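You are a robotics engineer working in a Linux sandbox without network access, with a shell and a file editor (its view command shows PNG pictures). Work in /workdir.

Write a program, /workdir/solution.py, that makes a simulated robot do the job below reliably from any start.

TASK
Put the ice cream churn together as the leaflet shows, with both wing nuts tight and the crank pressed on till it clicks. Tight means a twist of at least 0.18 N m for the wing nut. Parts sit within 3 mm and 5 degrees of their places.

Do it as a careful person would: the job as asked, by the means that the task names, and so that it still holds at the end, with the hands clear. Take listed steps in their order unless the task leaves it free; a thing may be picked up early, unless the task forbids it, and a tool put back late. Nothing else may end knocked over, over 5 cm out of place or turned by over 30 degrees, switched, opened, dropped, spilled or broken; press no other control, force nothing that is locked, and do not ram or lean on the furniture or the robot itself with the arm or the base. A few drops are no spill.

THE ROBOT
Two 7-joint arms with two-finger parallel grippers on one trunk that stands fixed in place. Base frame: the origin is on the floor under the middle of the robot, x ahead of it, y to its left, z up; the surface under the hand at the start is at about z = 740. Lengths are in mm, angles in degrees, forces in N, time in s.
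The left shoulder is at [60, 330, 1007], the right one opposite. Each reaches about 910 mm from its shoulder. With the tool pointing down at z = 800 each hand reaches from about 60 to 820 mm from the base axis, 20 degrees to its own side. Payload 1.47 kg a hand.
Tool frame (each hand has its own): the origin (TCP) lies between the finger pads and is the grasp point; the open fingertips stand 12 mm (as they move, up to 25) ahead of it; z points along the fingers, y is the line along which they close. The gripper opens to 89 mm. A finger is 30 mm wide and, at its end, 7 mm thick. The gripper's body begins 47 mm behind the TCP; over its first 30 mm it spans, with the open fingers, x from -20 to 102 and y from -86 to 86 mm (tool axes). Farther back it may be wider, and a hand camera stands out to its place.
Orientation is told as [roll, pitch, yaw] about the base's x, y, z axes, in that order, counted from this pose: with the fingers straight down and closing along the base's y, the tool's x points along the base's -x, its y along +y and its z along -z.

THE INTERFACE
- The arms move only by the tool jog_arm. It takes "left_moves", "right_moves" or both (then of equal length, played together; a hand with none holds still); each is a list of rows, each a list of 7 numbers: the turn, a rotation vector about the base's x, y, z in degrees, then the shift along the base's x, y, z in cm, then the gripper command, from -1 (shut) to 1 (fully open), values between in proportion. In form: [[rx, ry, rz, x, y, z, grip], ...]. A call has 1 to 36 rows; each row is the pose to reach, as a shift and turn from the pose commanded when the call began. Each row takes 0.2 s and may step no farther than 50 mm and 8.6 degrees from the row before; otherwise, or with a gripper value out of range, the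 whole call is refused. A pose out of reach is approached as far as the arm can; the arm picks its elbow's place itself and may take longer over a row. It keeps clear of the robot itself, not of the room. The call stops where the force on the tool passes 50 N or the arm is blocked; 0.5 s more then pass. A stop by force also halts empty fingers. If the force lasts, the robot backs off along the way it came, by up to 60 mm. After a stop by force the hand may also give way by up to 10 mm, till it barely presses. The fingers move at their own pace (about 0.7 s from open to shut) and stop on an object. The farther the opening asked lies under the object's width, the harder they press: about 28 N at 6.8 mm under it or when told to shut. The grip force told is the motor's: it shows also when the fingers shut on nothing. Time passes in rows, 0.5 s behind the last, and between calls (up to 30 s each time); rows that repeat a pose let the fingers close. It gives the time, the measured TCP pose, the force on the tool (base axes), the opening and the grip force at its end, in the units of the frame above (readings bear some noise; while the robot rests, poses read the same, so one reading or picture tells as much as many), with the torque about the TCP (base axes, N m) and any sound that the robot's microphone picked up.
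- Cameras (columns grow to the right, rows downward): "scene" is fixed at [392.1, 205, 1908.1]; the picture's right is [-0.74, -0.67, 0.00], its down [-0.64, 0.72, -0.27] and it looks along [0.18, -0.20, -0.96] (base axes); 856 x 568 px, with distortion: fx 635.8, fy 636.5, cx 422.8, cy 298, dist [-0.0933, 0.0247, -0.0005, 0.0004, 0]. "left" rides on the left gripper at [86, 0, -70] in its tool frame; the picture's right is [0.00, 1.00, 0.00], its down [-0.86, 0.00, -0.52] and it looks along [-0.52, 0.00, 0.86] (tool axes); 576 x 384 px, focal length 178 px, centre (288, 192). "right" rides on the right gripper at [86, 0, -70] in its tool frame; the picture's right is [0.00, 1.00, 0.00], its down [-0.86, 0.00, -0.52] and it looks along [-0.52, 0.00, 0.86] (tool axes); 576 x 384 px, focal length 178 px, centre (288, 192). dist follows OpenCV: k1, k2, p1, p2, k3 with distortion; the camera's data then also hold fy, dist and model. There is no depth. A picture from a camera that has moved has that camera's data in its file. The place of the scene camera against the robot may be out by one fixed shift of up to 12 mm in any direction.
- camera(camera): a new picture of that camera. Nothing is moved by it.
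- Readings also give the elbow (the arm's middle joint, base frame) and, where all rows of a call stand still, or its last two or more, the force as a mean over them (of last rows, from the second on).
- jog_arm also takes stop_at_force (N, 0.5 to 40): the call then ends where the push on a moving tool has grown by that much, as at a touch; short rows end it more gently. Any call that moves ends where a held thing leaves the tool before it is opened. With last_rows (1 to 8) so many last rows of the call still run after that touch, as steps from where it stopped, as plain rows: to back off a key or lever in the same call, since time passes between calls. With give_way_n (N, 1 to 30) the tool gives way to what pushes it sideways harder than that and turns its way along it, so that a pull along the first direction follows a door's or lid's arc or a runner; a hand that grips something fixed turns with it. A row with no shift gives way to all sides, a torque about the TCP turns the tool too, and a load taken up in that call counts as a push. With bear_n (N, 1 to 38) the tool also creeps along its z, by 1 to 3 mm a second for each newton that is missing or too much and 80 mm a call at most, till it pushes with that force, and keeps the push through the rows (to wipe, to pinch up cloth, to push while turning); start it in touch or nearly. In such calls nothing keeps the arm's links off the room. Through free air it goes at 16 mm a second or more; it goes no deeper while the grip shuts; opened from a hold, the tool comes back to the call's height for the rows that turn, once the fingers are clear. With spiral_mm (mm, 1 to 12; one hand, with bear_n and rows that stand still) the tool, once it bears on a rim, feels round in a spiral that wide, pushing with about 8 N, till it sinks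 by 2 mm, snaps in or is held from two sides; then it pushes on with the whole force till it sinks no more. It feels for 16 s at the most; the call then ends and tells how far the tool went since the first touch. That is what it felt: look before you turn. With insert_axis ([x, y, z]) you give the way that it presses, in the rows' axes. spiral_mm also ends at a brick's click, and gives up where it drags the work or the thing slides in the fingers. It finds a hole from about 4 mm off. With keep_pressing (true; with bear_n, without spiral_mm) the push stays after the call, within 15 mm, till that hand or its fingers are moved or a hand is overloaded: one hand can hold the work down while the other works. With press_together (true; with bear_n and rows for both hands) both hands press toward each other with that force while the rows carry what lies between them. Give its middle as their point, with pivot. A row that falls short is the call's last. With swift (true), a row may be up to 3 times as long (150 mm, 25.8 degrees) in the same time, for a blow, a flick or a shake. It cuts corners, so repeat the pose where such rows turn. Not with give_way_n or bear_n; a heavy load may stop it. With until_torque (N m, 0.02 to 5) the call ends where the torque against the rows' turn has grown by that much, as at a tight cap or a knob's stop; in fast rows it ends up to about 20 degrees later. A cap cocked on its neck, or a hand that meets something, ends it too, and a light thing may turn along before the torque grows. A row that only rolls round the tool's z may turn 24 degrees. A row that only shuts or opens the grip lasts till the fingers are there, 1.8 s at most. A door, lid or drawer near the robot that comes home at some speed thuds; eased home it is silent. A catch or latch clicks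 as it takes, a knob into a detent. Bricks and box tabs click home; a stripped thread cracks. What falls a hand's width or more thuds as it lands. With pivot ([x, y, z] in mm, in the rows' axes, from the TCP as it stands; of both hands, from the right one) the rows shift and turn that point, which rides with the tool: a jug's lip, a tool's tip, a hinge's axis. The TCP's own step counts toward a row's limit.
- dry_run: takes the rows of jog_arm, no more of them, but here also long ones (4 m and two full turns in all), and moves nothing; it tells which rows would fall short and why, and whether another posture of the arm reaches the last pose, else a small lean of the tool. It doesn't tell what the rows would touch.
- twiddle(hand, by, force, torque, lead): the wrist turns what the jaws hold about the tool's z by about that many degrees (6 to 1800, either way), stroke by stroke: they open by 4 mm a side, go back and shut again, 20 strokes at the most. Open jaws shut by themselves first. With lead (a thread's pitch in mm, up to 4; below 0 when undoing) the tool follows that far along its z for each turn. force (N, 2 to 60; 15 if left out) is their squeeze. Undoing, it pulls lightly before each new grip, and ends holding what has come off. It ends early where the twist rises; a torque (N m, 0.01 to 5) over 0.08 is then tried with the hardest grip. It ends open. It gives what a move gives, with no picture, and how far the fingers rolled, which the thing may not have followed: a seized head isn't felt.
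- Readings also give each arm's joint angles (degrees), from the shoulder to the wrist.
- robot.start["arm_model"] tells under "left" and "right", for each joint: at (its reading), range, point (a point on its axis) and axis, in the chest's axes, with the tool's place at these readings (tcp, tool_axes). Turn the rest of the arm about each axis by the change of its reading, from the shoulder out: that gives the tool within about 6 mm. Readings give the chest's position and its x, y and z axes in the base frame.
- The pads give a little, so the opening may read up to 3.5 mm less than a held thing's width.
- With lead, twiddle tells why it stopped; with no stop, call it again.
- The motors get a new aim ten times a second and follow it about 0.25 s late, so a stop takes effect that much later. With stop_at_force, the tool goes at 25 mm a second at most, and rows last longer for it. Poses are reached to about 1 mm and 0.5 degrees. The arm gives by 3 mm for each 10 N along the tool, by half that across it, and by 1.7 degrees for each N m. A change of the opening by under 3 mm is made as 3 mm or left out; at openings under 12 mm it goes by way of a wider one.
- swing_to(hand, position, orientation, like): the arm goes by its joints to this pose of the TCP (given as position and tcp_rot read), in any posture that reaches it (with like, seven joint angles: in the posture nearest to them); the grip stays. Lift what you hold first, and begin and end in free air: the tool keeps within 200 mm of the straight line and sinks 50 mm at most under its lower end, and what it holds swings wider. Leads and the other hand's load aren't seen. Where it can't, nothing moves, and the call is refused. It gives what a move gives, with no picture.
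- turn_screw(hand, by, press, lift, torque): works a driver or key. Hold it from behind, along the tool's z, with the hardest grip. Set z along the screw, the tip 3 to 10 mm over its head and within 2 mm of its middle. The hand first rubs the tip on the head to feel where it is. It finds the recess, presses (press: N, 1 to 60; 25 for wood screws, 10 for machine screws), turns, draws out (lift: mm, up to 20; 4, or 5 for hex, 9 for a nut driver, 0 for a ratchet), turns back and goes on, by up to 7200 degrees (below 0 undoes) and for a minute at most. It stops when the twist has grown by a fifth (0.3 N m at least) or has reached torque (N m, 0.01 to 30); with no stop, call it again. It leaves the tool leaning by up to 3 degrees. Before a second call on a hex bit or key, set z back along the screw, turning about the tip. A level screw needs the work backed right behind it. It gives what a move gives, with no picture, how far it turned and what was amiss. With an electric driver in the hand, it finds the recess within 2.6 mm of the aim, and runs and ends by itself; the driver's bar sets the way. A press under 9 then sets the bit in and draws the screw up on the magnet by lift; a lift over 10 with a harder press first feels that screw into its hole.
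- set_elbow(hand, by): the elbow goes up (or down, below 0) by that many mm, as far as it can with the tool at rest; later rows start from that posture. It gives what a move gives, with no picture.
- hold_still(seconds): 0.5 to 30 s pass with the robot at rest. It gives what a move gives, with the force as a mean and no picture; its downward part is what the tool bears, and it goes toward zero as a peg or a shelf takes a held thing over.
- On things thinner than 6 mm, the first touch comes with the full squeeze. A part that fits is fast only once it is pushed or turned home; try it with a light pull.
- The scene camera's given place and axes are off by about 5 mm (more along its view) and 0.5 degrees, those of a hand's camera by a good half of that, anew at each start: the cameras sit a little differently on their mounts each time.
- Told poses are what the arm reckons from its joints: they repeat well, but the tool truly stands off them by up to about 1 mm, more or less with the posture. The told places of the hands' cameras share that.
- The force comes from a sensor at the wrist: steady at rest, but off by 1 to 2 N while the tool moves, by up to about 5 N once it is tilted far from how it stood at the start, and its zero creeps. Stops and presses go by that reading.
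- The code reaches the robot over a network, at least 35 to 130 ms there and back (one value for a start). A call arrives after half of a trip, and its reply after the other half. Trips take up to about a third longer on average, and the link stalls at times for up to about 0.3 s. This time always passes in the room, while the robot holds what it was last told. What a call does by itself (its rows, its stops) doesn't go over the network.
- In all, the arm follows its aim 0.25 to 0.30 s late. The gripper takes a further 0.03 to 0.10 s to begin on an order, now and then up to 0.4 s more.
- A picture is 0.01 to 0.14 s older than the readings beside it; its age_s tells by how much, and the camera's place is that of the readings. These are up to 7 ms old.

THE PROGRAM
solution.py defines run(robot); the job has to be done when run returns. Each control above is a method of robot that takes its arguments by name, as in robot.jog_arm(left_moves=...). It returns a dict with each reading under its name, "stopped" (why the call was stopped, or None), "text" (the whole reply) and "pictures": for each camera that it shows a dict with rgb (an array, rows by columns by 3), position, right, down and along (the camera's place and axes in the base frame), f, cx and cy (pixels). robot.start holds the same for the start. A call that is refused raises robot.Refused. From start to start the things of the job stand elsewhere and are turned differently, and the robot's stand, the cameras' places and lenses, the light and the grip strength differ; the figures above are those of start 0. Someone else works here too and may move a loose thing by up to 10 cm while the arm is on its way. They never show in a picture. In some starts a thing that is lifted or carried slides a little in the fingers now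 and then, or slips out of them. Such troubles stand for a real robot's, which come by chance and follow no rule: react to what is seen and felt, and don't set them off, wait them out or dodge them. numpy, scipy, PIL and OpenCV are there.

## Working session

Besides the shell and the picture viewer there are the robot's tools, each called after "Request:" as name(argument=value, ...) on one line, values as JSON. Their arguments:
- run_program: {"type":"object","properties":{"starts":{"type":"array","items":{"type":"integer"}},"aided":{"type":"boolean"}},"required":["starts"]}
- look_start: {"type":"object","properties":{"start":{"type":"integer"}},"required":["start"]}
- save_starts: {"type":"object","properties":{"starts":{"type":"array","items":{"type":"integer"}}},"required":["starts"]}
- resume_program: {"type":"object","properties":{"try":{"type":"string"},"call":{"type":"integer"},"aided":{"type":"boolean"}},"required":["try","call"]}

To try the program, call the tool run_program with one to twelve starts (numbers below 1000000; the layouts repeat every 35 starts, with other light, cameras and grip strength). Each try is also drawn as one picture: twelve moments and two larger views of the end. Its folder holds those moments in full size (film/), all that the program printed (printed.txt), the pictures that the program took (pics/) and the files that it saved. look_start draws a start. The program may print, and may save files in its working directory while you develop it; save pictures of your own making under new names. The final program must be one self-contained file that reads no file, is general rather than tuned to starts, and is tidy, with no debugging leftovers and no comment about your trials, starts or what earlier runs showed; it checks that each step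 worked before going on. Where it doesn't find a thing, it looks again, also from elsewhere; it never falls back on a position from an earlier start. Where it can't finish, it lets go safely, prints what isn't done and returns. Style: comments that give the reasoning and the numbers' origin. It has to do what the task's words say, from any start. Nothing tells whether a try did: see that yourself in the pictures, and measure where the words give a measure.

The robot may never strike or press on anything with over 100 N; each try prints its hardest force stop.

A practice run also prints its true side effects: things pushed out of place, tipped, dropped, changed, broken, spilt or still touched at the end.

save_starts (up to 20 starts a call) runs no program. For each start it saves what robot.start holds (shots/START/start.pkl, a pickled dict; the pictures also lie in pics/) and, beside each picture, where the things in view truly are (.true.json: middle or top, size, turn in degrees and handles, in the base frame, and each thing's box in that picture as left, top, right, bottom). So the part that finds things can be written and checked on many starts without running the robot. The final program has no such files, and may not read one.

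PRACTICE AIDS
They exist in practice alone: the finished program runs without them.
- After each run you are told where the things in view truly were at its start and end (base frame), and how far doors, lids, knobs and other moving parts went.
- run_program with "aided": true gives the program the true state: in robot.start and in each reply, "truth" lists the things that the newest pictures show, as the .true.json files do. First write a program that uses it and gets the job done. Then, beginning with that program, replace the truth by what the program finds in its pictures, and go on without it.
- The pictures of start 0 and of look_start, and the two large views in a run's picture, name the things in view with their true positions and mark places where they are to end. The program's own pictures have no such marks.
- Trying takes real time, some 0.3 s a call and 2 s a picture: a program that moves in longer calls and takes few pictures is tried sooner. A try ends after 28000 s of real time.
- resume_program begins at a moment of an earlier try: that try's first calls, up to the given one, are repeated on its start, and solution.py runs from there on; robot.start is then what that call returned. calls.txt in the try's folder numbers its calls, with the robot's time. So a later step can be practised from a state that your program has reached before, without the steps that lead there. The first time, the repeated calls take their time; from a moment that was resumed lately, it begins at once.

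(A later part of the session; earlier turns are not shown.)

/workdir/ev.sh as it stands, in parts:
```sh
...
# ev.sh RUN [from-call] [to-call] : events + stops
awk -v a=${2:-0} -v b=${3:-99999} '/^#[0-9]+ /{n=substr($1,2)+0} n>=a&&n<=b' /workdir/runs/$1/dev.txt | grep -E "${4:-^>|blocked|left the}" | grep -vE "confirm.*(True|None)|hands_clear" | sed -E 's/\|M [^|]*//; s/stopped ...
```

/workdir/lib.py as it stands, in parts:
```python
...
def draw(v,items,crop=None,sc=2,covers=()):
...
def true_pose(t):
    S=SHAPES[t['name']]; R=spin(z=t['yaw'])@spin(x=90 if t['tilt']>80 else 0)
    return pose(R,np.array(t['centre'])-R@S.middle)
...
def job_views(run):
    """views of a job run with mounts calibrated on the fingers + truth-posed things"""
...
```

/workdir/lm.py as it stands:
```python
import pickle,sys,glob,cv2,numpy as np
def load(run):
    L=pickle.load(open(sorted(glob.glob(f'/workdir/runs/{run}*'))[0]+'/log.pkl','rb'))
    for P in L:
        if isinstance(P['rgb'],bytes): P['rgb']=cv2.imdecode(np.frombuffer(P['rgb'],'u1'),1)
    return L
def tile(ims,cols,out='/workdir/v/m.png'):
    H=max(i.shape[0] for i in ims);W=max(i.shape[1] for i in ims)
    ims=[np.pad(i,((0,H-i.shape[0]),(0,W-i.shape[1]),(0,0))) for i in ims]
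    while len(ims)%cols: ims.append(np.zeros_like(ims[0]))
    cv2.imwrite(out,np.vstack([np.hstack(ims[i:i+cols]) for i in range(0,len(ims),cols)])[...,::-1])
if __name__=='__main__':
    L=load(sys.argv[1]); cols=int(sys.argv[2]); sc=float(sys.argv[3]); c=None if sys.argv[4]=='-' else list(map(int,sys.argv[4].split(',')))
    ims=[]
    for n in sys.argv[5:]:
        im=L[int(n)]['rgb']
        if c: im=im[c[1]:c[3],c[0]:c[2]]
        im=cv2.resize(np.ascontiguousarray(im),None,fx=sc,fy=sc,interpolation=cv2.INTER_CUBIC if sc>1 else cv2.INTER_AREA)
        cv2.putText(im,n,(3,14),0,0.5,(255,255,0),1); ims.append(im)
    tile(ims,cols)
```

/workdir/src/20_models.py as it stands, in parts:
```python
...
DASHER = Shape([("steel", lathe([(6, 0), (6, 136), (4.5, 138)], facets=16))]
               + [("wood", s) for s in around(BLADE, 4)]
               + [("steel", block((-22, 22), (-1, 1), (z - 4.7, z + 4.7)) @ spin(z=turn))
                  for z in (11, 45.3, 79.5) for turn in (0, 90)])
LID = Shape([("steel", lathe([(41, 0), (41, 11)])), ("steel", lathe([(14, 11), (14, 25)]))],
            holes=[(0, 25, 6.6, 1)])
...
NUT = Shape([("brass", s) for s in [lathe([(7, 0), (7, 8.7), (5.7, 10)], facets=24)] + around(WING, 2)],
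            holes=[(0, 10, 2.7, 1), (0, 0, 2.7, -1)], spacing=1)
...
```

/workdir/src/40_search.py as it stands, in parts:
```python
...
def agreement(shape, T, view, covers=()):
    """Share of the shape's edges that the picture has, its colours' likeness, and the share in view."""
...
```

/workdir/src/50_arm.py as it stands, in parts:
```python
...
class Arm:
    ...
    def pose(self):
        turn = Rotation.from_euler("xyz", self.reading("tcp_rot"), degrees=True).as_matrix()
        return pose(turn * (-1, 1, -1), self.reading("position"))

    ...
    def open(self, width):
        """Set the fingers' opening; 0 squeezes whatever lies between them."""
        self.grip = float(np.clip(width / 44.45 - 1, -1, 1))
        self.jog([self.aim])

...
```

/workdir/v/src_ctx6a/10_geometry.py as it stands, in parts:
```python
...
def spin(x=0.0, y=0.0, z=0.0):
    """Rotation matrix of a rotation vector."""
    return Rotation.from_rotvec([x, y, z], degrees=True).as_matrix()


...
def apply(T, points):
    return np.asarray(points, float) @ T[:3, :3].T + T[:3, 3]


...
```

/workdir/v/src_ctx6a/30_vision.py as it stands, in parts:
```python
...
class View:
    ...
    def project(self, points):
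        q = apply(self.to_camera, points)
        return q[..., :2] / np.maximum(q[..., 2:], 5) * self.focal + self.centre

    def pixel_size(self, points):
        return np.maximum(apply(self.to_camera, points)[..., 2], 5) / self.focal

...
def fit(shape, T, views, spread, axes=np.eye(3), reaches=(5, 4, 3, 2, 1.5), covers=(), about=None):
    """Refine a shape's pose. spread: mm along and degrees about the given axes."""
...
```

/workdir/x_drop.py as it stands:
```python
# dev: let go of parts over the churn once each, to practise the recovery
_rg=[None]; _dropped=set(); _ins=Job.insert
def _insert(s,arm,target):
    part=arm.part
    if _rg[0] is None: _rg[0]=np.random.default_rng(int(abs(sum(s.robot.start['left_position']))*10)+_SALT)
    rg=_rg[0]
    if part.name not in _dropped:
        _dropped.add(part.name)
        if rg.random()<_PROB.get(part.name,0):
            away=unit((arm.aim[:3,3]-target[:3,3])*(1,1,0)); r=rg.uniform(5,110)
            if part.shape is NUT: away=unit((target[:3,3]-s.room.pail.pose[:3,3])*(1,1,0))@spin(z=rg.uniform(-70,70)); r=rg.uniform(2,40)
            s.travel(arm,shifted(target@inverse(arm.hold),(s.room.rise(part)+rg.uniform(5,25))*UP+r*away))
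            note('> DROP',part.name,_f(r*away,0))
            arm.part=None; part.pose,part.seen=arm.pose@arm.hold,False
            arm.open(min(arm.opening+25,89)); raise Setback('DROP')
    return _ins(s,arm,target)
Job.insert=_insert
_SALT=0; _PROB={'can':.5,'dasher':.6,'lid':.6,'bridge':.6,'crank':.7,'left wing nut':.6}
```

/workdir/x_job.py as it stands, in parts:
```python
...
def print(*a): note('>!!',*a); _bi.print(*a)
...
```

Request:
run_program(starts=[3,6,8,9,10,11,12,13,14,16], aided=true)

```text
start 3: the program ran to its end; ended at 939 s after 468 calls; force stops 0; side effects: none; picture: runs/025_start3/film.png
truly, at the start (base frame, mm): cream can middle [505.0, -25.0, 792.0], turned 39.0 degrees; dasher middle [760.0, 277.0, 809.0], turned 164.0 degrees; can lid middle [613.0, 159.0, 752.0], turned 155.0 degrees; gear bridge middle [734.0, -447.0, 761.0], turned -76.0 degrees; wing nut middle [468.0, -172.0, 747.0], turned -164.0 degrees; wing nut middle [464.0, -238.0, 747.0], turned 44.0 degrees; crank middle [670.0, -277.0, 752.0], turned 27.0 degrees
truly, at the end (base frame, mm): cream can middle [649.0, -102.0, 801.0], turned 56.0 degrees; dasher middle [760.0, 277.0, 809.0], turned 164.0 degrees; can lid middle [613.0, 159.0, 752.0], turned 155.0 degrees; gear bridge middle [734.0, -447.0, 761.0], turned -76.0 degrees; wing nut middle [468.0, -172.0, 747.0], turned -164.0 degrees; wing nut middle [464.0, -238.0, 747.0], turned 44.0 degrees; crank middle [670.0, -277.0, 752.0], turned 27.0 degrees
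can: DROP
can: the fingers did not close on it
can: the fingers did not close on it
can: the fingers did not close on it
can: the fingers did not close on it
can: the fingers did not close on it
can: the fingers did not close on it
can: the fingers did not close on it
can: the fingers did not close on it
can: the fingers did not close on it
can: the fingers did not close on it
can: the fingers did not close on it
can: the fingers did not close on it
can: the fingers did not close on it
can: the fingers did not close on it
Not done: the can is not on; the dasher is not on; the lid is not on; the bridge is not on; the right wing nut is not on; the left wing nut is not on; the crank is not on

start 6: the program ran to its end; ended at 640 s after 439 calls; force stops 0; side effects: none; picture: runs/025_start6/film.png
truly, at the start (base frame, mm): cream can middle [590.0, 273.0, 792.0], turned -12.0 degrees; dasher middle [666.0, 421.0, 809.0], turned 15.0 degrees; can lid middle [354.0, 297.0, 752.0], turned 178.0 degrees; gear bridge middle [522.0, -246.0, 761.0], turned 57.0 degrees; wing nut middle [749.0, -111.0, 747.0], turned 10.0 degrees; wing nut middle [395.0, 29.0, 747.0], turned 147.0 degrees; crank middle [752.0, -195.0, 752.0], turned 128.0 degrees; ice cream pail middle [605.0, 100.0, 816.0], turned -90.0 degrees; wafer tin middle [665.0, 660.0, 800.0], turned -62.0 degrees; praline tin middle [885.0, 445.0, 790.0], turned -73.0 degrees
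truly, at the end (base frame, mm): cream can middle [444.0, 361.0, 792.0], turned -84.0 degrees; dasher middle [666.0, 421.0, 809.0], turned 15.0 degrees; can lid middle [354.0, 297.0, 752.0], turned 178.0 degrees; gear bridge middle [522.0, -246.0, 761.0], turned 57.0 degrees; wing nut middle [749.0, -111.0, 747.0], turned 10.0 degrees; wing nut middle [395.0, 29.0, 747.0], turned 147.0 degrees; crank middle [752.0, -195.0, 752.0], turned 128.0 degrees; toffee tin middle [665.0, -460.0, 790.0], turned -118.0 degrees
can: DROP
can: the pail has been moved
can: the fingers did not close on it
can: the fingers did not close on it
can: the fingers did not close on it
can: the fingers did not close on it
can: the fingers did not close on it
can: the fingers did not close on it
can: the fingers did not close on it
can: the fingers did not close on it
can: the fingers did not close on it
can: the fingers did not close on it
can: the fingers did not close on it
can: the fingers did not close on it
can: the fingers did not close on it
can: the fingers did not close on it
can: the fingers did not close on it
Not done: the can is not on; the dasher is not on; the lid is not on; the bridge is not on; the right wing nut is not on; the left wing nut is not on; the crank is not on

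start 8: the program ran to its end; ended at 1005 s after 553 calls; force stops 0; side effects: none; picture: runs/025_start8/film.png
truly, at the start (base frame, mm): cream can middle [506.0, 183.0, 792.0], turned -167.0 degrees; dasher middle [608.0, 34.0, 809.0], turned 94.0 degrees; can lid middle [487.0, 2.0, 752.0], turned 176.0 degrees; gear bridge middle [750.0, -405.0, 761.0], turned 96.0 degrees; wing nut middle [521.0, -222.0, 747.0], turned 48.0 degrees; wing nut middle [460.0, -78.0, 747.0], turned -44.0 degrees; crank middle [420.0, -176.0, 752.0], turned 118.0 degrees; ice cream pail middle [655.0, -150.0, 816.0], turned -90.0 degrees
truly, at the end (base frame, mm): cream can middle [647.0, -142.0, 804.0], turned 146.0 degrees; dasher middle [647.0, -141.0, 825.0], turned -178.0 degrees; can lid middle [616.0, -99.0, 806.0], turned -143.0 degrees; gear bridge middle [750.0, -405.0, 761.0], turned 96.0 degrees; wing nut middle [521.0, -222.0, 747.0], turned 48.0 degrees; wing nut middle [460.0, -78.0, 747.0], turned -44.0 degrees; crank middle [420.0, -176.0, 752.0], turned 118.0 degrees
dasher: DROP
lid: DROP
lid: the fingers did not close on it
lid: the fingers did not close on it
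lid: the fingers did not close on it
lid: the fingers did not close on it
lid: the fingers did not close on it
lid: the fingers did not close on it
lid: the fingers did not close on it
lid: the fingers did not close on it
lid: the fingers did not close on it
lid: the fingers did not close on it
lid: the fingers did not close on it
lid: the fingers did not close on it
lid: the fingers did not close on it
lid: the fingers did not close on it
lid: the fingers did not close on it
Not done: the lid is not on; the bridge is not on; the right wing nut is not on; the left wing nut is not on; the crank is not on

start 9: the program ran to its end; ended at 927 s after 584 calls; force stops 0; side effects: none; picture: runs/025_start9/film.png
truly, at the start (base frame, mm): cream can middle [627.0, 149.0, 792.0], turned -166.0 degrees; dasher middle [797.0, 157.0, 809.0], turned 54.0 degrees; can lid middle [515.0, 28.0, 752.0], turned 75.0 degrees; gear bridge middle [737.0, -312.0, 761.0], turned -81.0 degrees; wing nut middle [450.0, -209.0, 747.0], turned 142.0 degrees; wing nut middle [581.0, -116.0, 747.0], turned -121.0 degrees; crank middle [516.0, -176.0, 752.0], turned 92.0 degrees; ice cream pail middle [705.0, -50.0, 816.0], turned -90.0 degrees
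truly, at the end (base frame, mm): cream can middle [706.0, -51.0, 804.0], turned -176.0 degrees; dasher middle [548.0, 206.0, 809.0], turned -180.0 degrees; can lid middle [515.0, 28.0, 752.0], turned 75.0 degrees; gear bridge middle [737.0, -312.0, 761.0], turned -81.0 degrees; wing nut middle [450.0, -209.0, 747.0], turned 142.0 degrees; wing nut middle [581.0, -116.0, 747.0], turned -121.0 degrees; crank middle [516.0, -176.0, 752.0], turned 92.0 degrees
can: it slipped out of the fingers
dasher: DROP
dasher: there is no free way
dasher: it has been moved
dasher: it has been moved
dasher: it has been moved
dasher: it has been moved
dasher: it has been moved
dasher: it has been moved
dasher: it has been moved
dasher: it has been moved
dasher: it has been moved
dasher: it has been moved
dasher: it has been moved
dasher: it has been moved
dasher: it has been moved
dasher: it has been moved
dasher: it has been moved
dasher: it has been moved
Not done: the dasher is not on; the lid is not on; the bridge is not on; the right wing nut is not on; the left wing nut is not on; the crank is not on

start 10: the program ran to its end; ended at 1085 s after 762 calls; force stops 0; side effects: icechurn lid is still touched; picture: runs/025_start10/film.png
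truly, at the start (base frame, mm): cream can middle [440.0, 123.0, 792.0], turned -173.0 degrees; dasher middle [552.0, 420.0, 809.0], turned -143.0 degrees; can lid middle [712.0, 280.0, 752.0], turned -109.0 degrees; gear bridge middle [631.0, -195.0, 761.0], turned -97.0 degrees; wing nut middle [723.0, -80.0, 747.0], turned -12.0 degrees; wing nut middle [457.0, -8.0, 747.0], turned -113.0 degrees; crank middle [332.0, -75.0, 752.0], turned -52.0 degrees; ice cream pail middle [605.0, 100.0, 816.0], turned -90.0 degrees; toffee tin middle [665.0, -460.0, 790.0], turned -118.0 degrees
truly, at the end (base frame, mm): cream can middle [606.0, 100.0, 804.0], turned 178.0 degrees; dasher middle [605.0, 99.0, 825.0], turned 179.0 degrees; can lid middle [298.0, 480.0, 1020.0], turned 53.0 degrees; gear bridge middle [631.0, -195.0, 761.0], turned -97.0 degrees; wing nut middle [723.0, -80.0, 747.0], turned -12.0 degrees; wing nut middle [457.0, -8.0, 747.0], turned -113.0 degrees; crank middle [332.0, -75.0, 752.0], turned -52.0 degrees; toffee tin middle [665.0, -460.0, 790.0], turned -118.0 degrees
lid: DROP
lid: the fingers came down on something
lid: it has been moved
lid: it has been moved
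lid: it has been moved
lid: it has been moved
lid: it has been moved
Not done: the lid is not on; the bridge is not on; the right wing nut is not on; the left wing nut is not on; the crank is not on

start 11: the program ran to its end; ended at 1483 s after 706 calls; force stops 0; side effects: none; picture: runs/025_start11/film.png
truly, at the start (base frame, mm): cream can middle [380.0, 23.0, 792.0], turned 168.0 degrees; dasher middle [752.0, 106.0, 809.0], turned 147.0 degrees; can lid middle [610.0, 188.0, 752.0], turned -23.0 degrees; gear bridge middle [690.0, -399.0, 761.0], turned 108.0 degrees; wing nut middle [410.0, -155.0, 747.0], turned -78.0 degrees; wing nut middle [543.0, -277.0, 747.0], turned 105.0 degrees; crank middle [738.0, -128.0, 752.0], turned -107.0 degrees; ice cream pail middle [605.0, -100.0, 816.0], turned -90.0 degrees
truly, at the end (base frame, mm): cream can middle [605.0, -101.0, 804.0], turned 160.0 degrees; dasher middle [606.0, -101.0, 825.0], turned 0.0 degrees; can lid middle [606.0, -101.0, 861.0], turned 21.0 degrees; gear bridge middle [734.0, -146.0, 760.0], turned 48.0 degrees; wing nut middle [410.0, -155.0, 747.0], turned -78.0 degrees; wing nut middle [543.0, -277.0, 747.0], turned 105.0 degrees; crank middle [765.0, -76.0, 752.0], turned -93.0 degrees; wafer tin middle [665.0, 460.0, 800.0], turned -62.0 degrees
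dasher: DROP
lid: DROP
lid: it has been moved
lid: it slipped out of the fingers
bridge: DROP
bridge: there is no way to reach it
bridge: there is no way to reach it
bridge: there is no way to reach it
bridge: there is no way to reach it
bridge: there is no way to reach it
bridge: there is no way to reach it
bridge: there is no way to reach it
bridge: there is no way to reach it
bridge: there is no way to reach it
bridge: there is no way to reach it
bridge: there is no way to reach it
bridge: there is no way to reach it
bridge: there is no way to reach it
bridge: there is no way to reach it
bridge: there is no way to reach it
bridge: there is no way to reach it
bridge: there is no way to reach it
Not done: the bridge is not on; the right wing nut is not on; the left wing nut is not on; the crank is not on

start 12: the program ran to its end; ended at 1667 s after 879 calls; force stops 0; side effects: none; picture: runs/025_start12/film.png
truly, at the start (base frame, mm): cream can middle [750.0, 197.0, 792.0], turned -100.0 degrees; dasher middle [594.0, 419.0, 809.0], turned 156.0 degrees; can lid middle [593.0, 189.0, 752.0], turned 72.0 degrees; gear bridge middle [778.0, -304.0, 761.0], turned -3.0 degrees; wing nut middle [499.0, 23.0, 747.0], turned -85.0 degrees; wing nut middle [573.0, -93.0, 747.0], turned -166.0 degrees; crank middle [547.0, -222.0, 752.0], turned -141.0 degrees; ice cream pail middle [705.0, 0.0, 816.0], turned -90.0 degrees
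truly, at the end (base frame, mm): cream can middle [675.0, -19.0, 804.0], turned -163.0 degrees; can lid middle [675.0, -19.0, 861.0], turned 47.0 degrees; gear bridge middle [674.0, -19.0, 898.0], turned 91.0 degrees; wing nut middle [673.0, 78.0, 896.0], turned 75.0 degrees; wing nut middle [675.0, -116.0, 896.0], turned 161.0 degrees; crank middle [622.0, -28.0, 808.0], turned -15.0 degrees
crank: DROP
crank: the fingers did not close on it
crank: the fingers did not close on it
crank: the fingers did not close on it
crank: the fingers did not close on it
crank: the fingers did not close on it
crank: the fingers did not close on it
crank: the fingers did not close on it
crank: the fingers did not close on it
crank: the fingers did not close on it
crank: the fingers did not close on it
crank: the fingers did not close on it
crank: the fingers did not close on it
crank: the fingers did not close on it
crank: the fingers did not close on it
crank: the fingers did not close on it
Not done: the crank is not on

start 13: the program ran to its end; ended at 1409 s after 763 calls; force stops 1, the hardest at 50 N; side effects: none; picture: runs/025_start13/film.png
truly, at the start (base frame, mm): cream can middle [728.0, 194.0, 792.0], turned 52.0 degrees; dasher middle [723.0, 345.0, 809.0], turned 113.0 degrees; can lid middle [442.0, 190.0, 752.0], turned -130.0 degrees; gear bridge middle [463.0, -207.0, 761.0], turned 116.0 degrees; wing nut middle [479.0, 48.0, 747.0], turned 108.0 degrees; wing nut middle [785.0, -158.0, 747.0], turned 49.0 degrees; crank middle [641.0, -372.0, 752.0], turned 90.0 degrees; ice cream pail middle [655.0, 0.0, 816.0], turned -90.0 degrees
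truly, at the end (base frame, mm): cream can middle [657.0, 0.0, 804.0], turned 29.0 degrees; can lid middle [658.0, 0.0, 861.0], turned -151.0 degrees; gear bridge middle [658.0, 1.0, 898.0], turned 89.0 degrees; wing nut middle [659.0, 98.0, 896.0], turned 67.0 degrees; wing nut middle [655.0, -96.0, 896.0], turned 101.0 degrees; crank middle [657.0, -30.0, 929.0], turned -91.0 degrees
dasher: DROP
dasher: it does not go in
lid: it has been moved
bridge: DROP
crank: it did not click
The churn is put together.

start 14: the program ran to its end; ended at 1327 s after 777 calls; force stops 0; side effects: icechurn lid was dropped, not set down; icechurn crank was dropped, not set down; icechurn bridge was dropped, not set down; icechurn dasher was dropped, not set down; picture: runs/025_start14/film.png
truly, at the start (base frame, mm): cream can middle [677.0, 237.0, 792.0], turned 93.0 degrees; dasher middle [547.0, 302.0, 809.0], turned -26.0 degrees; can lid middle [445.0, -27.0, 752.0], turned -70.0 degrees; gear bridge middle [741.0, -232.0, 761.0], turned -86.0 degrees; wing nut middle [561.0, -306.0, 747.0], turned 89.0 degrees; wing nut middle [494.0, -125.0, 747.0], turned 137.0 degrees; crank middle [607.0, -221.0, 752.0], turned 137.0 degrees; ice cream pail middle [605.0, 50.0, 816.0], turned -90.0 degrees
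truly, at the end (base frame, mm): cream can middle [568.0, 50.0, 804.0], turned 54.0 degrees; can lid middle [569.0, 50.0, 861.0], turned -15.0 degrees; gear bridge middle [568.0, 51.0, 898.0], turned -90.0 degrees; wing nut middle [567.0, -46.0, 896.0], turned 114.0 degrees; wing nut middle [568.0, 148.0, 896.0], turned 45.0 degrees; crank middle [567.0, 20.0, 929.0], turned -92.0 degrees; toffee tin middle [665.0, -510.0, 790.0], turned -118.0 degrees
dasher: DROP
lid: DROP
bridge: DROP
right wing nut: it has been moved
right wing nut: there is no free way
crank: DROP
The churn is put together.

start 16: the program ran to its end; ended at 1260 s after 498 calls; force stops 0; side effects: none; picture: runs/025_start16/film.png
truly, at the start (base frame, mm): cream can middle [456.0, 164.0, 792.0], turned 50.0 degrees; dasher middle [796.0, 250.0, 809.0], turned -81.0 degrees; can lid middle [481.0, 36.0, 752.0], turned 57.0 degrees; gear bridge middle [777.0, -188.0, 761.0], turned -86.0 degrees; wing nut middle [529.0, -83.0, 747.0], turned 0.0 degrees; wing nut middle [619.0, -105.0, 747.0], turned 82.0 degrees; crank middle [563.0, -215.0, 752.0], turned -178.0 degrees; ice cream pail middle [655.0, 100.0, 816.0], turned -90.0 degrees
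truly, at the end (base frame, mm): cream can middle [654.0, 100.0, 804.0], turned 2.0 degrees; dasher middle [654.0, 100.0, 825.0], turned 92.0 degrees; can lid middle [653.0, 100.0, 861.0], turned 81.0 degrees; gear bridge middle [706.0, 82.0, 881.0], turned -66.0 degrees; wing nut middle [529.0, -83.0, 747.0], turned 0.0 degrees; wing nut middle [619.0, -105.0, 747.0], turned 82.0 degrees; crank middle [563.0, -215.0, 752.0], turned -178.0 degrees
can: it has been moved
can: it slipped out of the fingers
can: it slipped out of the fingers
dasher: DROP
dasher: the fingers came down on something
bridge: DROP
bridge: there is no way to reach it
bridge: there is no way to reach it
bridge: there is no way to reach it
bridge: there is no way to reach it
bridge: there is no way to reach it
bridge: there is no way to reach it
bridge: there is no way to reach it
bridge: there is no way to reach it
bridge: there is no way to reach it
bridge: there is no way to reach it
bridge: there is no way to reach it
bridge: there is no way to reach it
bridge: there is no way to reach it
bridge: there is no way to reach it
bridge: there is no way to reach it
bridge: there is no way to reach it
bridge: there is no way to reach it
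Not done: the bridge is not on; the right wing nut is not on; the left wing nut is not on; the crank is not on
```

```bash
cd /workdir
cat > ad.sh <<'E'
#!/bin/bash
# ad.sh RUN n lines : events after the n-th DROP (0 = last)
f=/workdir/runs/$1/dev.txt; n=$(grep -n "^> DROP" $f | sed -n "${2}p" | cut -d: -f1); [ "$2" = 0 ] && n=$(grep -n "^> DROP" $f | tail -1 | cut -d: -f1)
sed -n "$n,\$p" $f | grep -E "^>|left the|blocked" | grep -vE "confirm.*(True|None)|hands_clear|w\(12|advance|: DROP" | sed -E 's/\|M [^|]*//; s/\|F.*left the tool.*/ LOST/' | cut -c1-${W:-150} | head -$3
E
chmod +x ad.sh; for s in 3 6 8 12; do echo "== $s"; ./ad.sh 025_start$s '$' 11; done
```

```text
== 3
> DROP can -48 25 0
> look_for ===== can #41
> find_off_table can False n1  
> find can False max0.38 last0.12 w(250,)  
> find_off_table can False n1  
> find can False max0.45 last0.22 w(250,)  [3s]
> find_off_table can True n10 (613.1 -77.5 799.5) yaw9 lean76.6 0.93 0.95 0.97 0.90 err 0.1 0.3 0.6 t76 y55 
> find_off_table can True n1 (612.9 -76.9 800.2) yaw9 lean76.8 0.76 0.94 err -0.1 0.8 1.2 t76 y55 
> confirm right wing nut False max0.25 last0.22 d 0.0 0.0 0.0 err -0.2 0.8 -0.0 t90 y44 
> look_for ===== right wing nut #59
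> find_off_table can False n1  
== 6
> DROP can -8 101 0
> look_for ===== can #41
> find_off_table can False n1  
> find can True max0.55 last0.17 w(250,) (569.0 229.6 740.0) yaw4 lean0.0 err -10.0 7.6 -8.5 t18 y11 
> plan can L11 l M c1.7 az-41 t5 r0>az-34 t5 px-0 d13.0 w72 
> hover True roll0 (571.1 229.3 740.0) yaw5 lean0.0 
> check_hold can pinch moved 1.4 0.2 -5.8 turn -0.9 16.5 0.2 agree 0.77 err 0.7 -0.1 -1.4 t18 y22 
> check_hold can pinch moved -1.4 -0.2 0.4 turn -0.4 1.0 -0.4 agree 0.92 err -1.1 0.6 -0.8 t1 y21 
> confirm pail False max0.35 last0.35 d 0.0 0.0 0.0 err -8.4 1.9 0.0 t0 y-95 
> find pail False max0.33 last0.00 w(130,)  
> check_hold can pinch moved 0.8 -0.1 0.0 turn 1.0 11.3 -0.7 agree 0.85 err -0.1 0.6 -1.1 t12 y12 
== 8
> DROP lid -20 18 -0
> look_for ===== lid #145
> find_off_table lid False n1  
> find lid False max0.52 last0.44 w(250,)  
> find_off_table lid False n1  
> find lid False max0.48 last0.47 w(250,)  
> find_off_table lid True n10 (771.6 -88.3 835.7) yaw-5 lean60.0 0.68 0.53 0.00 0.38 err 156.4 19.1 35.9 t95 y-145 
> find_off_table lid False n1  
> confirm lid False max-1.00 last-1.00 d 0.0 0.0 0.0 err 156.4 19.1 35.9 t95 y-145 
> plan lid L11 r lean60@616,151 c2.7 az7 t30 r0>az45 t30 px-7 d7.0 w28 [7s]
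> find_off_table lid False n1  
== 12
> DROP crank -40 56 -0
> look_for ===== crank #516
> find_off_table crank False n12  
> find crank False max0.42 last0.00 w(250,)  [2s]
> find_off_table crank False n12  
> find crank False max0.33 last0.33 w(250,)  [4s]
> find_off_table crank True n10 (780.1 -16.7 870.4) yaw-116 lean63.6 0.77 0.48 0.35 0.00 err 134.4 -34.6 87.4 t92 y8 
> find_off_table crank False n1  
> confirm crank False max-1.00 last-1.00 d 0.0 0.0 0.0 err 134.4 -34.6 87.4 t92 y8 
> plan crank L11 r lean64@543,-130 c2.8 az-10 t35 r0>az-0 t35 px-0 d13.0 w24 [7s]
> find_off_table crank False n1  
```

```bash
cd /workdir; python3 - <<'E'
import cv2,glob,numpy as np,re
from lm import *
ims=[]
for s in (3,6,8,9,10,11,12,16):
    L=load(f'025_start{s}'); ls=open(f'runs/025_start{s}/dev.txt').read().split('\n')
    k=[i for i,l in enumerate(ls) if l.startswith('> DROP')][-1]
    p=[int(l.split()[2]) for l in ls[k:] if ' pic ' in l][1]
    im=np.ascontiguousarray(L[p]['rgb'][20:290,130:450]); im=(255*(im/255)**.75).astype('u1'); cv2.putText(im,f's{s} #{p}',(3,14),0,0.5,(255,255,0),1); ims.append(im)
tile(ims,4)
E
```

```text
(no output)
```

View /workdir/v/m.png

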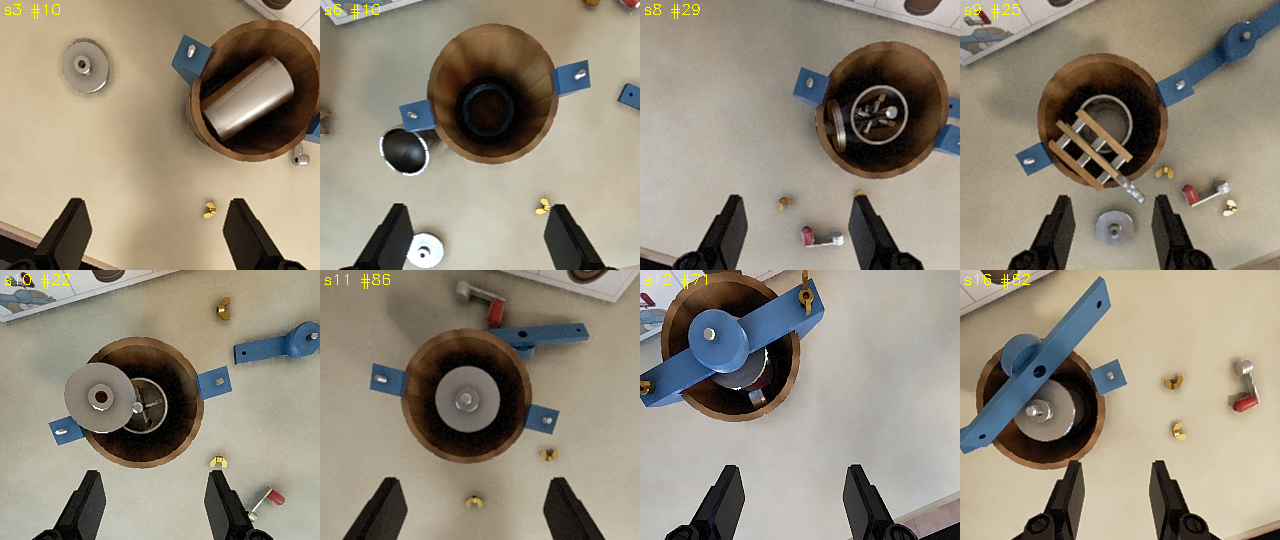

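```bash
cd /workdir; sh(){ f=runs/025_start$1/dev.txt; grep -vE "confirm.*(True|None)|hands_clear| pic |w\(12|advance" $f | sed -E 's/\|M [^|]*//; s/\|J [^|]*//; s/stopped in row//' | grep -B$3 -A$4 -m$5 "$2" | cut -c1-140; echo ---; }; sh 3 "did not close" 8 0 1; ./ad.sh 025_start6 1 22 | tail -10;  ./ad.sh 025_start9 1 24 | tail -17; ./ad.sh 025_start10 1 22 | tail -17
```

```text
#122 215 r 1 |p 564.3 -62.3 939.4|a 20.0 19.9 0.1|F -0.2 -0.2 0.0|o 87.6|  
#124 218 r 11 |p 695.7 -124.8 881.7|a -16.5 -5.0 0.2|F -0.3 0.2 0.1|o 87.6|  
> find_off_table can False n1  
> confirm can False max-1.00 last-1.00 d 0.0 0.0 0.0 err 76.7 -7.3 -2.2 t78 y56 
> hover True roll-71 (608.3 -98.9 794.3) yaw14 lean74.0 
#126 219 r 2 |p 695.6 -124.8 881.8|a -16.5 -5.0 0.2|F -0.1 0.1 0.1|o 87.6|  
#127 222 r 15 {'stop_at_force': 6}|p 695.5 -125.2 823.2|a -16.5 -5.0 0.2|F 0.0 0.1 0.3|o 87.6|  
#128 224 r 1 |p 695.5 -125.3 823.2|a -16.5 -5.0 0.2|F 0.0 0.0 0.0|o 0.0|  
>!! can: the fingers did not close on it
---
> look_for ===== pail #82
> find_off_table can False n1  
> confirm can False max-1.00 last-1.00 d 0.0 0.0 0.0 err -14.1 27.7 2.5 t20 y19 
> find pail False max0.09 last0.07 w(250,)  
> find_off_table can False n1  
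> confirm can False max-1.00 last-1.00 d 0.0 0.0 0.0 err -14.1 27.7 2.5 t20 y19 
> find pail False max0.10 last0.07 w(250,)  
> find pail False max0.08 last0.00 w()  [2s]
> find pail True max0.75 last0.10 w() (590.0 202.0 739.8) yaw-97 lean0.0 [12s]
> find_off_table can False n1  
> find_off_table dasher True n1 (724.6 -5.2 863.9) yaw-69 lean85.5 0.67 0.67 err 0.6 0.5 -0.7 t85 y-38 
> plan dasher L11 l M c5.8 az22 t50 r0>az-173 t-35 px0 d7.0 w12 
> find_off_table dasher True n1 (724.7 -5.6 863.3) yaw-69 lean85.5 0.76 err 0.6 0.5 -1.3 t85 y-38 
> hover True roll-8 (724.7 -5.6 863.3) yaw-69 lean85.5 
> check_hold dasher pinch moved -0.9 -0.1 -0.1 turn 0.4 -1.7 0.2 agree 0.78 err -0.4 -0.7 -0.5 t2 y-180 
>!! dasher: there is no free way
> plan dasher L11 r M c1.5 az33 t20 r0>az33 t20 px0 d10.0 w12 [2s]
> confirm dasher False max0.15 last0.15 d 0.0 0.0 0.0 err -0.9 -1.1 0.1 t0 y-180 
>!! dasher: it has been moved
> look_for ===== dasher #202
> find dasher True max0.55 last0.05 w(250,) (547.5 205.1 740.0) yaw0 lean0.0 err -0.5 -0.9 0.0 t0 y-180 
> plan dasher L11 r M c1.5 az33 t20 r0>az33 t20 px-0 d10.0 w12 
> confirm dasher False max0.24 last0.24 d 0.0 0.0 0.0 err -0.7 -1.1 0.0 t0 y-180 
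>!! dasher: it has been moved
> look_for ===== dasher #227
> find dasher True max0.56 last0.02 w(250,) (547.4 204.8 740.0) yaw0 lean0.0 err -0.6 -1.2 -0.0 t0 y-180 
> plan dasher L11 r M c1.5 az33 t20 r-0>az33 t20 px0 d10.0 w12 
> find lid False max0.47 last0.35 w(250,)  
> find_off_table lid True n10 (627.4 137.6 876.9) yaw-83 lean163.7 0.89 0.88 0.97 0.83 err -0.4 4.2 -14.1 t15 y-139 
> find_off_table lid True n1 (627.8 138.0 876.8) yaw-81 lean165.0 0.90 0.86 err -0.2 4.2 -14.3 t15 y-139 
> plan lid L11 l lean90@505,-110 c9.0 az89 t-10 r0>az-51 t65 px0 d4.0 w82 [16s]
> find_off_table lid True n1 (628.2 136.7 877.3) yaw-82 lean164.5 0.82 err 0.2 3.1 -13.7 t15 y-139 
> hover True roll-15 (628.2 136.7 877.3) yaw-82 lean164.5 
> check_hold lid pinch moved -1.2 0.0 1.2 turn -0.3 -0.2 0.3 agree 0.71 err 10.1 -11.9 -2.4 t90 y39 
> confirm lid False max0.26 last0.26 d 0.0 0.0 0.0 err 28.3 -28.5 25.8 t180 y0 
> look_for ===== lid #142
> find lid True max0.60 last0.30 w(250,) (492.1 -96.5 765.0) yaw-1 lean180.0 err 7.1 -4.5 0.5 t180 y0 
> plan lid L11 r lean90@502,-125 c4.7 az-16 t-25 r0>az24 t65 px0 d13.0 w82 
> hover True roll-0 (485.8 -92.4 764.8) yaw4 lean180.0 
> check_hold lid pinch moved -1.4 -0.0 0.9 turn -0.0 0.3 -0.2 agree 0.83 err 0.0 0.1 -1.5 t90 y112 
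> confirm lid False max0.14 last0.14 d 0.0 0.0 0.0 err -59.6 -25.9 27.3 t180 y22 
> look_for ===== lid #181
> find lid True max0.60 last0.36 w(250,) (576.1 -93.3 740.1) yaw-1 lean0.0 err 3.1 0.7 0.6 t180 y22 
> plan lid L11 r lean90@525,-118 c4.9 az10 t55 r0>az10 t-35 px-3 d13.0 w82 
```

```bash
cd /workdir; sh(){ f=runs/025_start$1/dev.txt; grep -vE "confirm.*(True|None)|hands_clear| pic |w\(12|advance" $f | sed -E 's/\|M [^|]*//; s/\|J [^|]*//; s/stopped in row//' | grep -B$3 -A$4 -m$5 "$2" | cut -c1-150; echo ---; }; sh 13 "passed\|50 N\|force on the tool" 3 1 1; sh 13 "did not click" 22 8 1 | grep -v "^#.*| *$" | cut -c1-140; ./ad.sh 025_start13 1 14 | tail -10; grep -n "plan lid" runs/025_start10/dev.txt | tail -2 | cut -c1-120
```

```text
#707 1308 r 14 {'stop_at_force': 15}|p 658.0 -0.5 937.3|a 97.0 12.6 0.5|F -1.6 -5.6 11.6|o 23.7|  
#708 1312 r 18 {'stop_at_force': 24}|p 658.0 0.3 935.1|a 97.1 13.0 -0.1|F -3.1 -6.4 23.7|o 23.7|  
#709 1317 r 21 {'stop_at_force': 32}|p 658.0 0.4 935.0|a 97.1 13.0 -0.2|F -7.0 -10.2 41.6|o 23.7|  
#710 1319 r 25 {'stop_at_force': 40}|p 658.0 0.5 935.3|a 97.1 12.9 -0.1|F -2.6 -5.0 3.8|o 23.7|  8 (right hand): the force on the tool passed its limi
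#711 1320 r 1 |p 658.0 0.5 935.3|a 97.1 13.0 -0.1|F -1.4 -3.9 3.2|o 23.7|  {'stops so far': '1, the hardest at 50 N'}
---
> check_hold crank pinch moved -0.3 0.0 2.5 turn -0.4 -3.1 -0.6 agree 0.64 err 0.8 -1.9 -0.2 t1 y-91 
> check_hold crank pinch moved -0.2 0.0 0.2 turn -0.2 0.1 0.0 agree 0.63 err 0.4 -2.9 -0.9 t4 y-92 
#703 1297 r 11 {'stop_at_force': 7}|p 658.3 -0.3 947.1|a 97.1 12.9 0.4|F 0.6 -0.6 -0.7|o 23.7|  9 (right hand): FORCE;  
#710 1319 r 25 {'stop_at_force': 40}|p 658.0 0.5 935.3|a 97.1 12.9 -0.1|F -2.6 -5.0 3.8|o 23.7|  8 (right hand): the force on the tool passe
#711 1320 r 1 |p 658.0 0.5 935.3|a 97.1 13.0 -0.1|F -1.4 -3.9 3.2|o 23.7|  {'stops so far': '1, the hardest at 50 N'}
#713 1326 r 21 |p 530.1 111.9 801.0|a -1.2 13.0 0.7|F 0.3 0.1 -0.7|o 23.7|  {'stops so far': '1, the hardest at 50 N'}
> check_hold crank pinch moved -0.7 -0.3 -2.1 turn 0.1 -2.1 4.1 agree 0.54 err -2.9 1.1 -2.3 t1 y166 
#715 1327 r 2 |p 531.4 112.0 784.1|a 2.6 15.1 -0.3|F 0.4 -0.1 -0.7|o 23.7|  {'stops so far': '1, the hardest at 50 N'}
#716 1330 r 11 {'stop_at_force': 3}|p 531.3 112.0 768.5|a 2.5 15.0 -0.3|F 0.6 0.0 0.1|o 23.7|  11 (right hand): FORCE;  {'stops so far': '1,
#717 1331 r 1 |p 531.3 111.9 768.4|a 2.5 15.0 -0.3|F 0.4 -0.3 -0.2|o 41.6|  {'stops so far': '1, the hardest at 50 N'}
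#718 1332 r 3 |p 525.5 111.6 813.4|a 2.5 15.0 -0.2|F 0.4 -0.2 -0.1|o 41.6|  {'stops so far': '1, the hardest at 50 N'}
>!! crank: it did not click
#719 1333 r 1 |p 525.5 111.8 813.3|a 2.7 15.0 -0.3|F 0.5 0.0 -0.2|o 59.6|  {'stops so far': '1, the hardest at 50 N'}
#720 1334 r 3 |p 519.6 111.3 857.2|a 2.7 15.0 -0.3|F 0.2 -0.1 -0.2|o 59.6|  {'stops so far': '1, the hardest at 50 N'}
#722 1339 r 20 |p 299.8 -480.9 1050.3|a 0.3 -0.1 0.2|F 0.4 0.1 -0.1|o 59.6|  {'stops so far': '1, the hardest at 50 N'}
#724 1342 l 11 |p 471.4 218.9 939.9|a -25.3 20.2 -0.1|F 0.6 -0.2 -0.5|o 22.1|  {'stops so far': '1, the hardest at 50 N'}
#727 1344 l 6 |p 402.1 75.0 939.9|a -25.2 20.2 -0.1|F 0.7 0.0 -0.3|o 22.1|  {'stops so far': '1, the hardest at 50 N'}
#730 1354 l 14 |p 299.9 479.8 1050.7|a 0.8 0.4 0.2|F 0.8 -0.4 -0.8|o 22.1|  {'stops so far': '1, the hardest at 50 N'}
> plan crank L11 r M c6.1 az-17 t35 r0>az83 t35 px-7 d7.0 w24 [5s]
#733 1356 r 1 |p 300.1 -480.5 1050.2|a 0.4 -0.1 0.1|F 0.4 -0.1 -0.2|o 39.6|  {'stops so far': '1, the hardest at 50 N'}
---
> plan dasher L11 l lean0@615,246 c4.1 az113 t-20 r-18>az15 t70 px-0 d13.0 w12 
> hover True roll45 (762.0 264.3 764.0) yaw-157 lean90.0 
> check_hold dasher pinch moved 0.5 0.2 -0.4 turn -0.1 0.1 0.0 agree 0.59 err -0.1 -0.1 0.3 t0 y-12 
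> plan dasher L11 l M c1.4 az-24 t15 r0>az-13 t15 px0 d10.0 w12 
> hover True roll0 (613.7 246.4 740.0) yaw168 lean0.2 
> check_hold dasher pinch moved 0.9 -0.1 -0.6 turn -0.2 -0.0 -0.2 agree 0.61 err 0.3 -0.1 0.5 t0 y-1 
> check_hold dasher pinch moved 1.1 -0.1 -1.0 turn -0.0 -0.8 0.2 agree 0.61 err 0.2 0.3 1.3 t0 y-1 
> check_hold dasher pinch moved 0.3 0.2 -0.3 turn 0.0 -1.1 0.5 agree 0.64 err -0.3 0.1 2.2 t0 y-1 
> check_hold dasher pinch moved 0.3 0.0 -0.2 turn 0.0 -0.9 0.3 agree 0.63 err 0.2 -0.5 1.9 t0 y0 
> check_hold dasher pinch moved 0.1 0.0 -0.1 turn 0.0 -1.0 0.5 agree 0.67 err 0.8 -0.3 2.7 t0 y0 
1000:> plan lid L11 r lean71@492,-288 c4.7 az-0 t-25 r-0>az90 t-25 px10 d7.0 w28 [12s]
1076:> plan lid L11 r lean70@489,-285 c4.7 az1 t-25 r0>az90 t-25 px10 d7.0 w28 [11s]
```

```bash
cd /workdir; f=runs/025_start13/dev.txt; n=$(grep -n "plan dasher L11 l M c1.4 az-24" $f | head -1 | cut -d: -f1); sed -n "$((n+9)),$((n+36))p" $f | grep -vE " pic " | sed -E 's/\|M [^|]*//; s/\|J [^|]*//; s/stopped in row//; s/\|o [^|]*//' | cut -c1-120; grep -A3 "plan dasher" $f | grep plan | tail -1 | cut -c1-100; grep "find_off_table dasher True" $f | tail -1
cat > t17.py <<'E'
from lib import *
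ims=[]
for run,pat,S,name in (('025_start9','confirm dasher False',DASHER,'dasher'),('025_start3','confirm right wing nut False',NUT,'wing nut'),('025_start10','find lid True max0.60 last0.30',LID,'can lid')):
    L,V,th=job_views(run); ls=open(f'runs/{run}/dev.txt').read().split('\n'); k=[i for i,l in enumerate(ls) if pat in l][0]
    i=[int(l.split()[2]) for l in ls[:k] if ' pic ' in l][-1]
    t=[t for t in L[i]['truth'] if t['name']==name][-1]; T=true_pose(t)
    if S is LID: T=pose(spin(x=180),np.add(t['centre'],(0,0,12.5)))
    for v in ([V[i]] if S is not NUT else V[i-1:i+1]):
        T2=fit(S,T,[v],[3,3,.3,.01,.01,5]); print(name,np.round(agreement(S,T2,v),2))
        c=v.project(apply(T,S.middle)); h=int(S.radius*1.1/v.pixel_size(apply(T,S.middle))); c=np.clip(c,h,v.size-h)
        ims.append(cv2.resize(draw(v,[(S,T2)] if S is not NUT else [],(*(c-h),*(c+h)),2 if S is DASHER else 4),(300,300),interpolation=cv2.INTER_AREA))
tile(ims,4)
E
OMP_NUM_THREADS=1 timeout 500 python3 t17.py
```

```text
#122 207 l 3 |p 610.0 247.8 916.9|a -24.1 15.0 0.0|F 0.3 -0.2 -0.8|  
#124 211 l 13 |p 650.0 0.1 1048.0|a -13.0 15.2 0.0|F 0.3 -0.4 -0.8|  
> check_hold dasher pinch moved 0.9 -0.1 -0.6 turn -0.2 -0.0 -0.2 agree 0.61 err 0.3 -0.1 0.5 t0 y-1 
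> confirm pail True max0.82 last0.82 d 1.2 -0.5 0.1 err 0.1 -0.9 0.1 t0 y-90 
#126 212 l 2 |p 650.4 -0.4 1047.9|a -13.0 15.2 0.0|F 0.0 -0.2 -0.9|  
#127 214 l 3 |p 649.8 0.4 1002.6|a -13.0 15.1 0.0|F 0.0 -0.1 -0.9|  
> check_hold dasher pinch moved 1.1 -0.1 -1.0 turn -0.0 -0.8 0.2 agree 0.61 err 0.2 0.3 1.3 t0 y-1 
> confirm pail True max0.86 last0.86 d -0.1 0.2 -0.0 err -0.1 -0.7 0.1 t0 y-90 
#129 215 l 2 |p 649.2 0.3 1002.9|a -12.7 16.0 0.1|F 0.5 -0.1 -0.3|  
#130 216 l 2 |p 649.5 0.6 996.8|a -12.8 16.0 0.1|F 0.1 -0.5 -0.8|  
#131 223 l 28 {'stop_at_force': 7}|p 649.7 0.5 893.2|a -12.7 16.1 0.1|F 0.7 0.1 0.1|  28 (left hand): FORCE;  
#132 228 l 24 {'stop_at_force': 15}|p 649.8 -0.8 893.0|a -12.7 16.5 0.1|F 0.1 -0.2 9.2|  
#133 229 l 1 {'stop_at_force': 7}|p 649.9 -0.8 893.0|a -12.7 16.5 0.1|F -0.3 0.2 9.1|  
#134 230 l 1 |p 650.0 -1.0 893.2|a -12.5 16.2 0.3|F 0.6 -0.5 1.5|  
#135 231 l 5 |p 649.0 -1.1 1003.1|a -12.6 16.1 0.4|F 0.4 0.0 -0.7|  
> check_hold dasher pinch moved 0.3 0.2 -0.3 turn 0.0 -1.1 0.5 agree 0.64 err -0.3 0.1 2.2 t0 y-1 
> confirm pail True max0.85 last0.85 d -0.1 -0.0 0.0 err -0.2 -0.7 0.1 t0 y-90 
#137 233 l 2 |p 648.5 1.0 1002.4|a -11.9 17.0 0.3|F 0.0 -0.1 -0.9|  
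#138 234 l 2 |p 648.6 0.3 997.1|a -11.9 17.0 0.3|F 0.2 -0.1 -0.7|  
#139 240 l 28 {'stop_at_force': 7}|p 649.2 0.2 893.4|a -11.9 17.1 0.4|F 0.4 0.0 0.1|  28 (left hand): FORCE;  
#140 246 l 24 {'stop_at_force': 15}|p 650.0 -1.0 892.7|a -12.1 17.7 0.0|F 0.7 0.1 8.9|  
#141 247 l 1 {'stop_at_force': 7}|p 650.0 -1.0 892.7|a -11.8 17.7 0.0|F 0.8 0.1 9.1|  
#142 248 l 1 |p 649.0 -1.2 892.9|a -11.7 17.1 0.1|F 0.9 -0.4 1.2|  
#143 249 l 5 |p 649.2 -1.4 1001.5|a -11.7 16.9 0.0|F 0.0 -0.2 -0.7|  
> plan dasher L11 l M c1.6 az-54 t15 r0>az-42 t15 px-0 d10.0 w12 
> find_off_table dasher True n3 (654.6 -1.2 756.0) yaw-88 lean0.9 0.69 err 0.5 0.1 -0.0 t0 y1 
dasher [0.52 0.17 0.97]
wing nut [0.57 0.2  1.  ]
wing nut [0.69 0.66 0.34]
can lid [0.7 1.  1. ]
```

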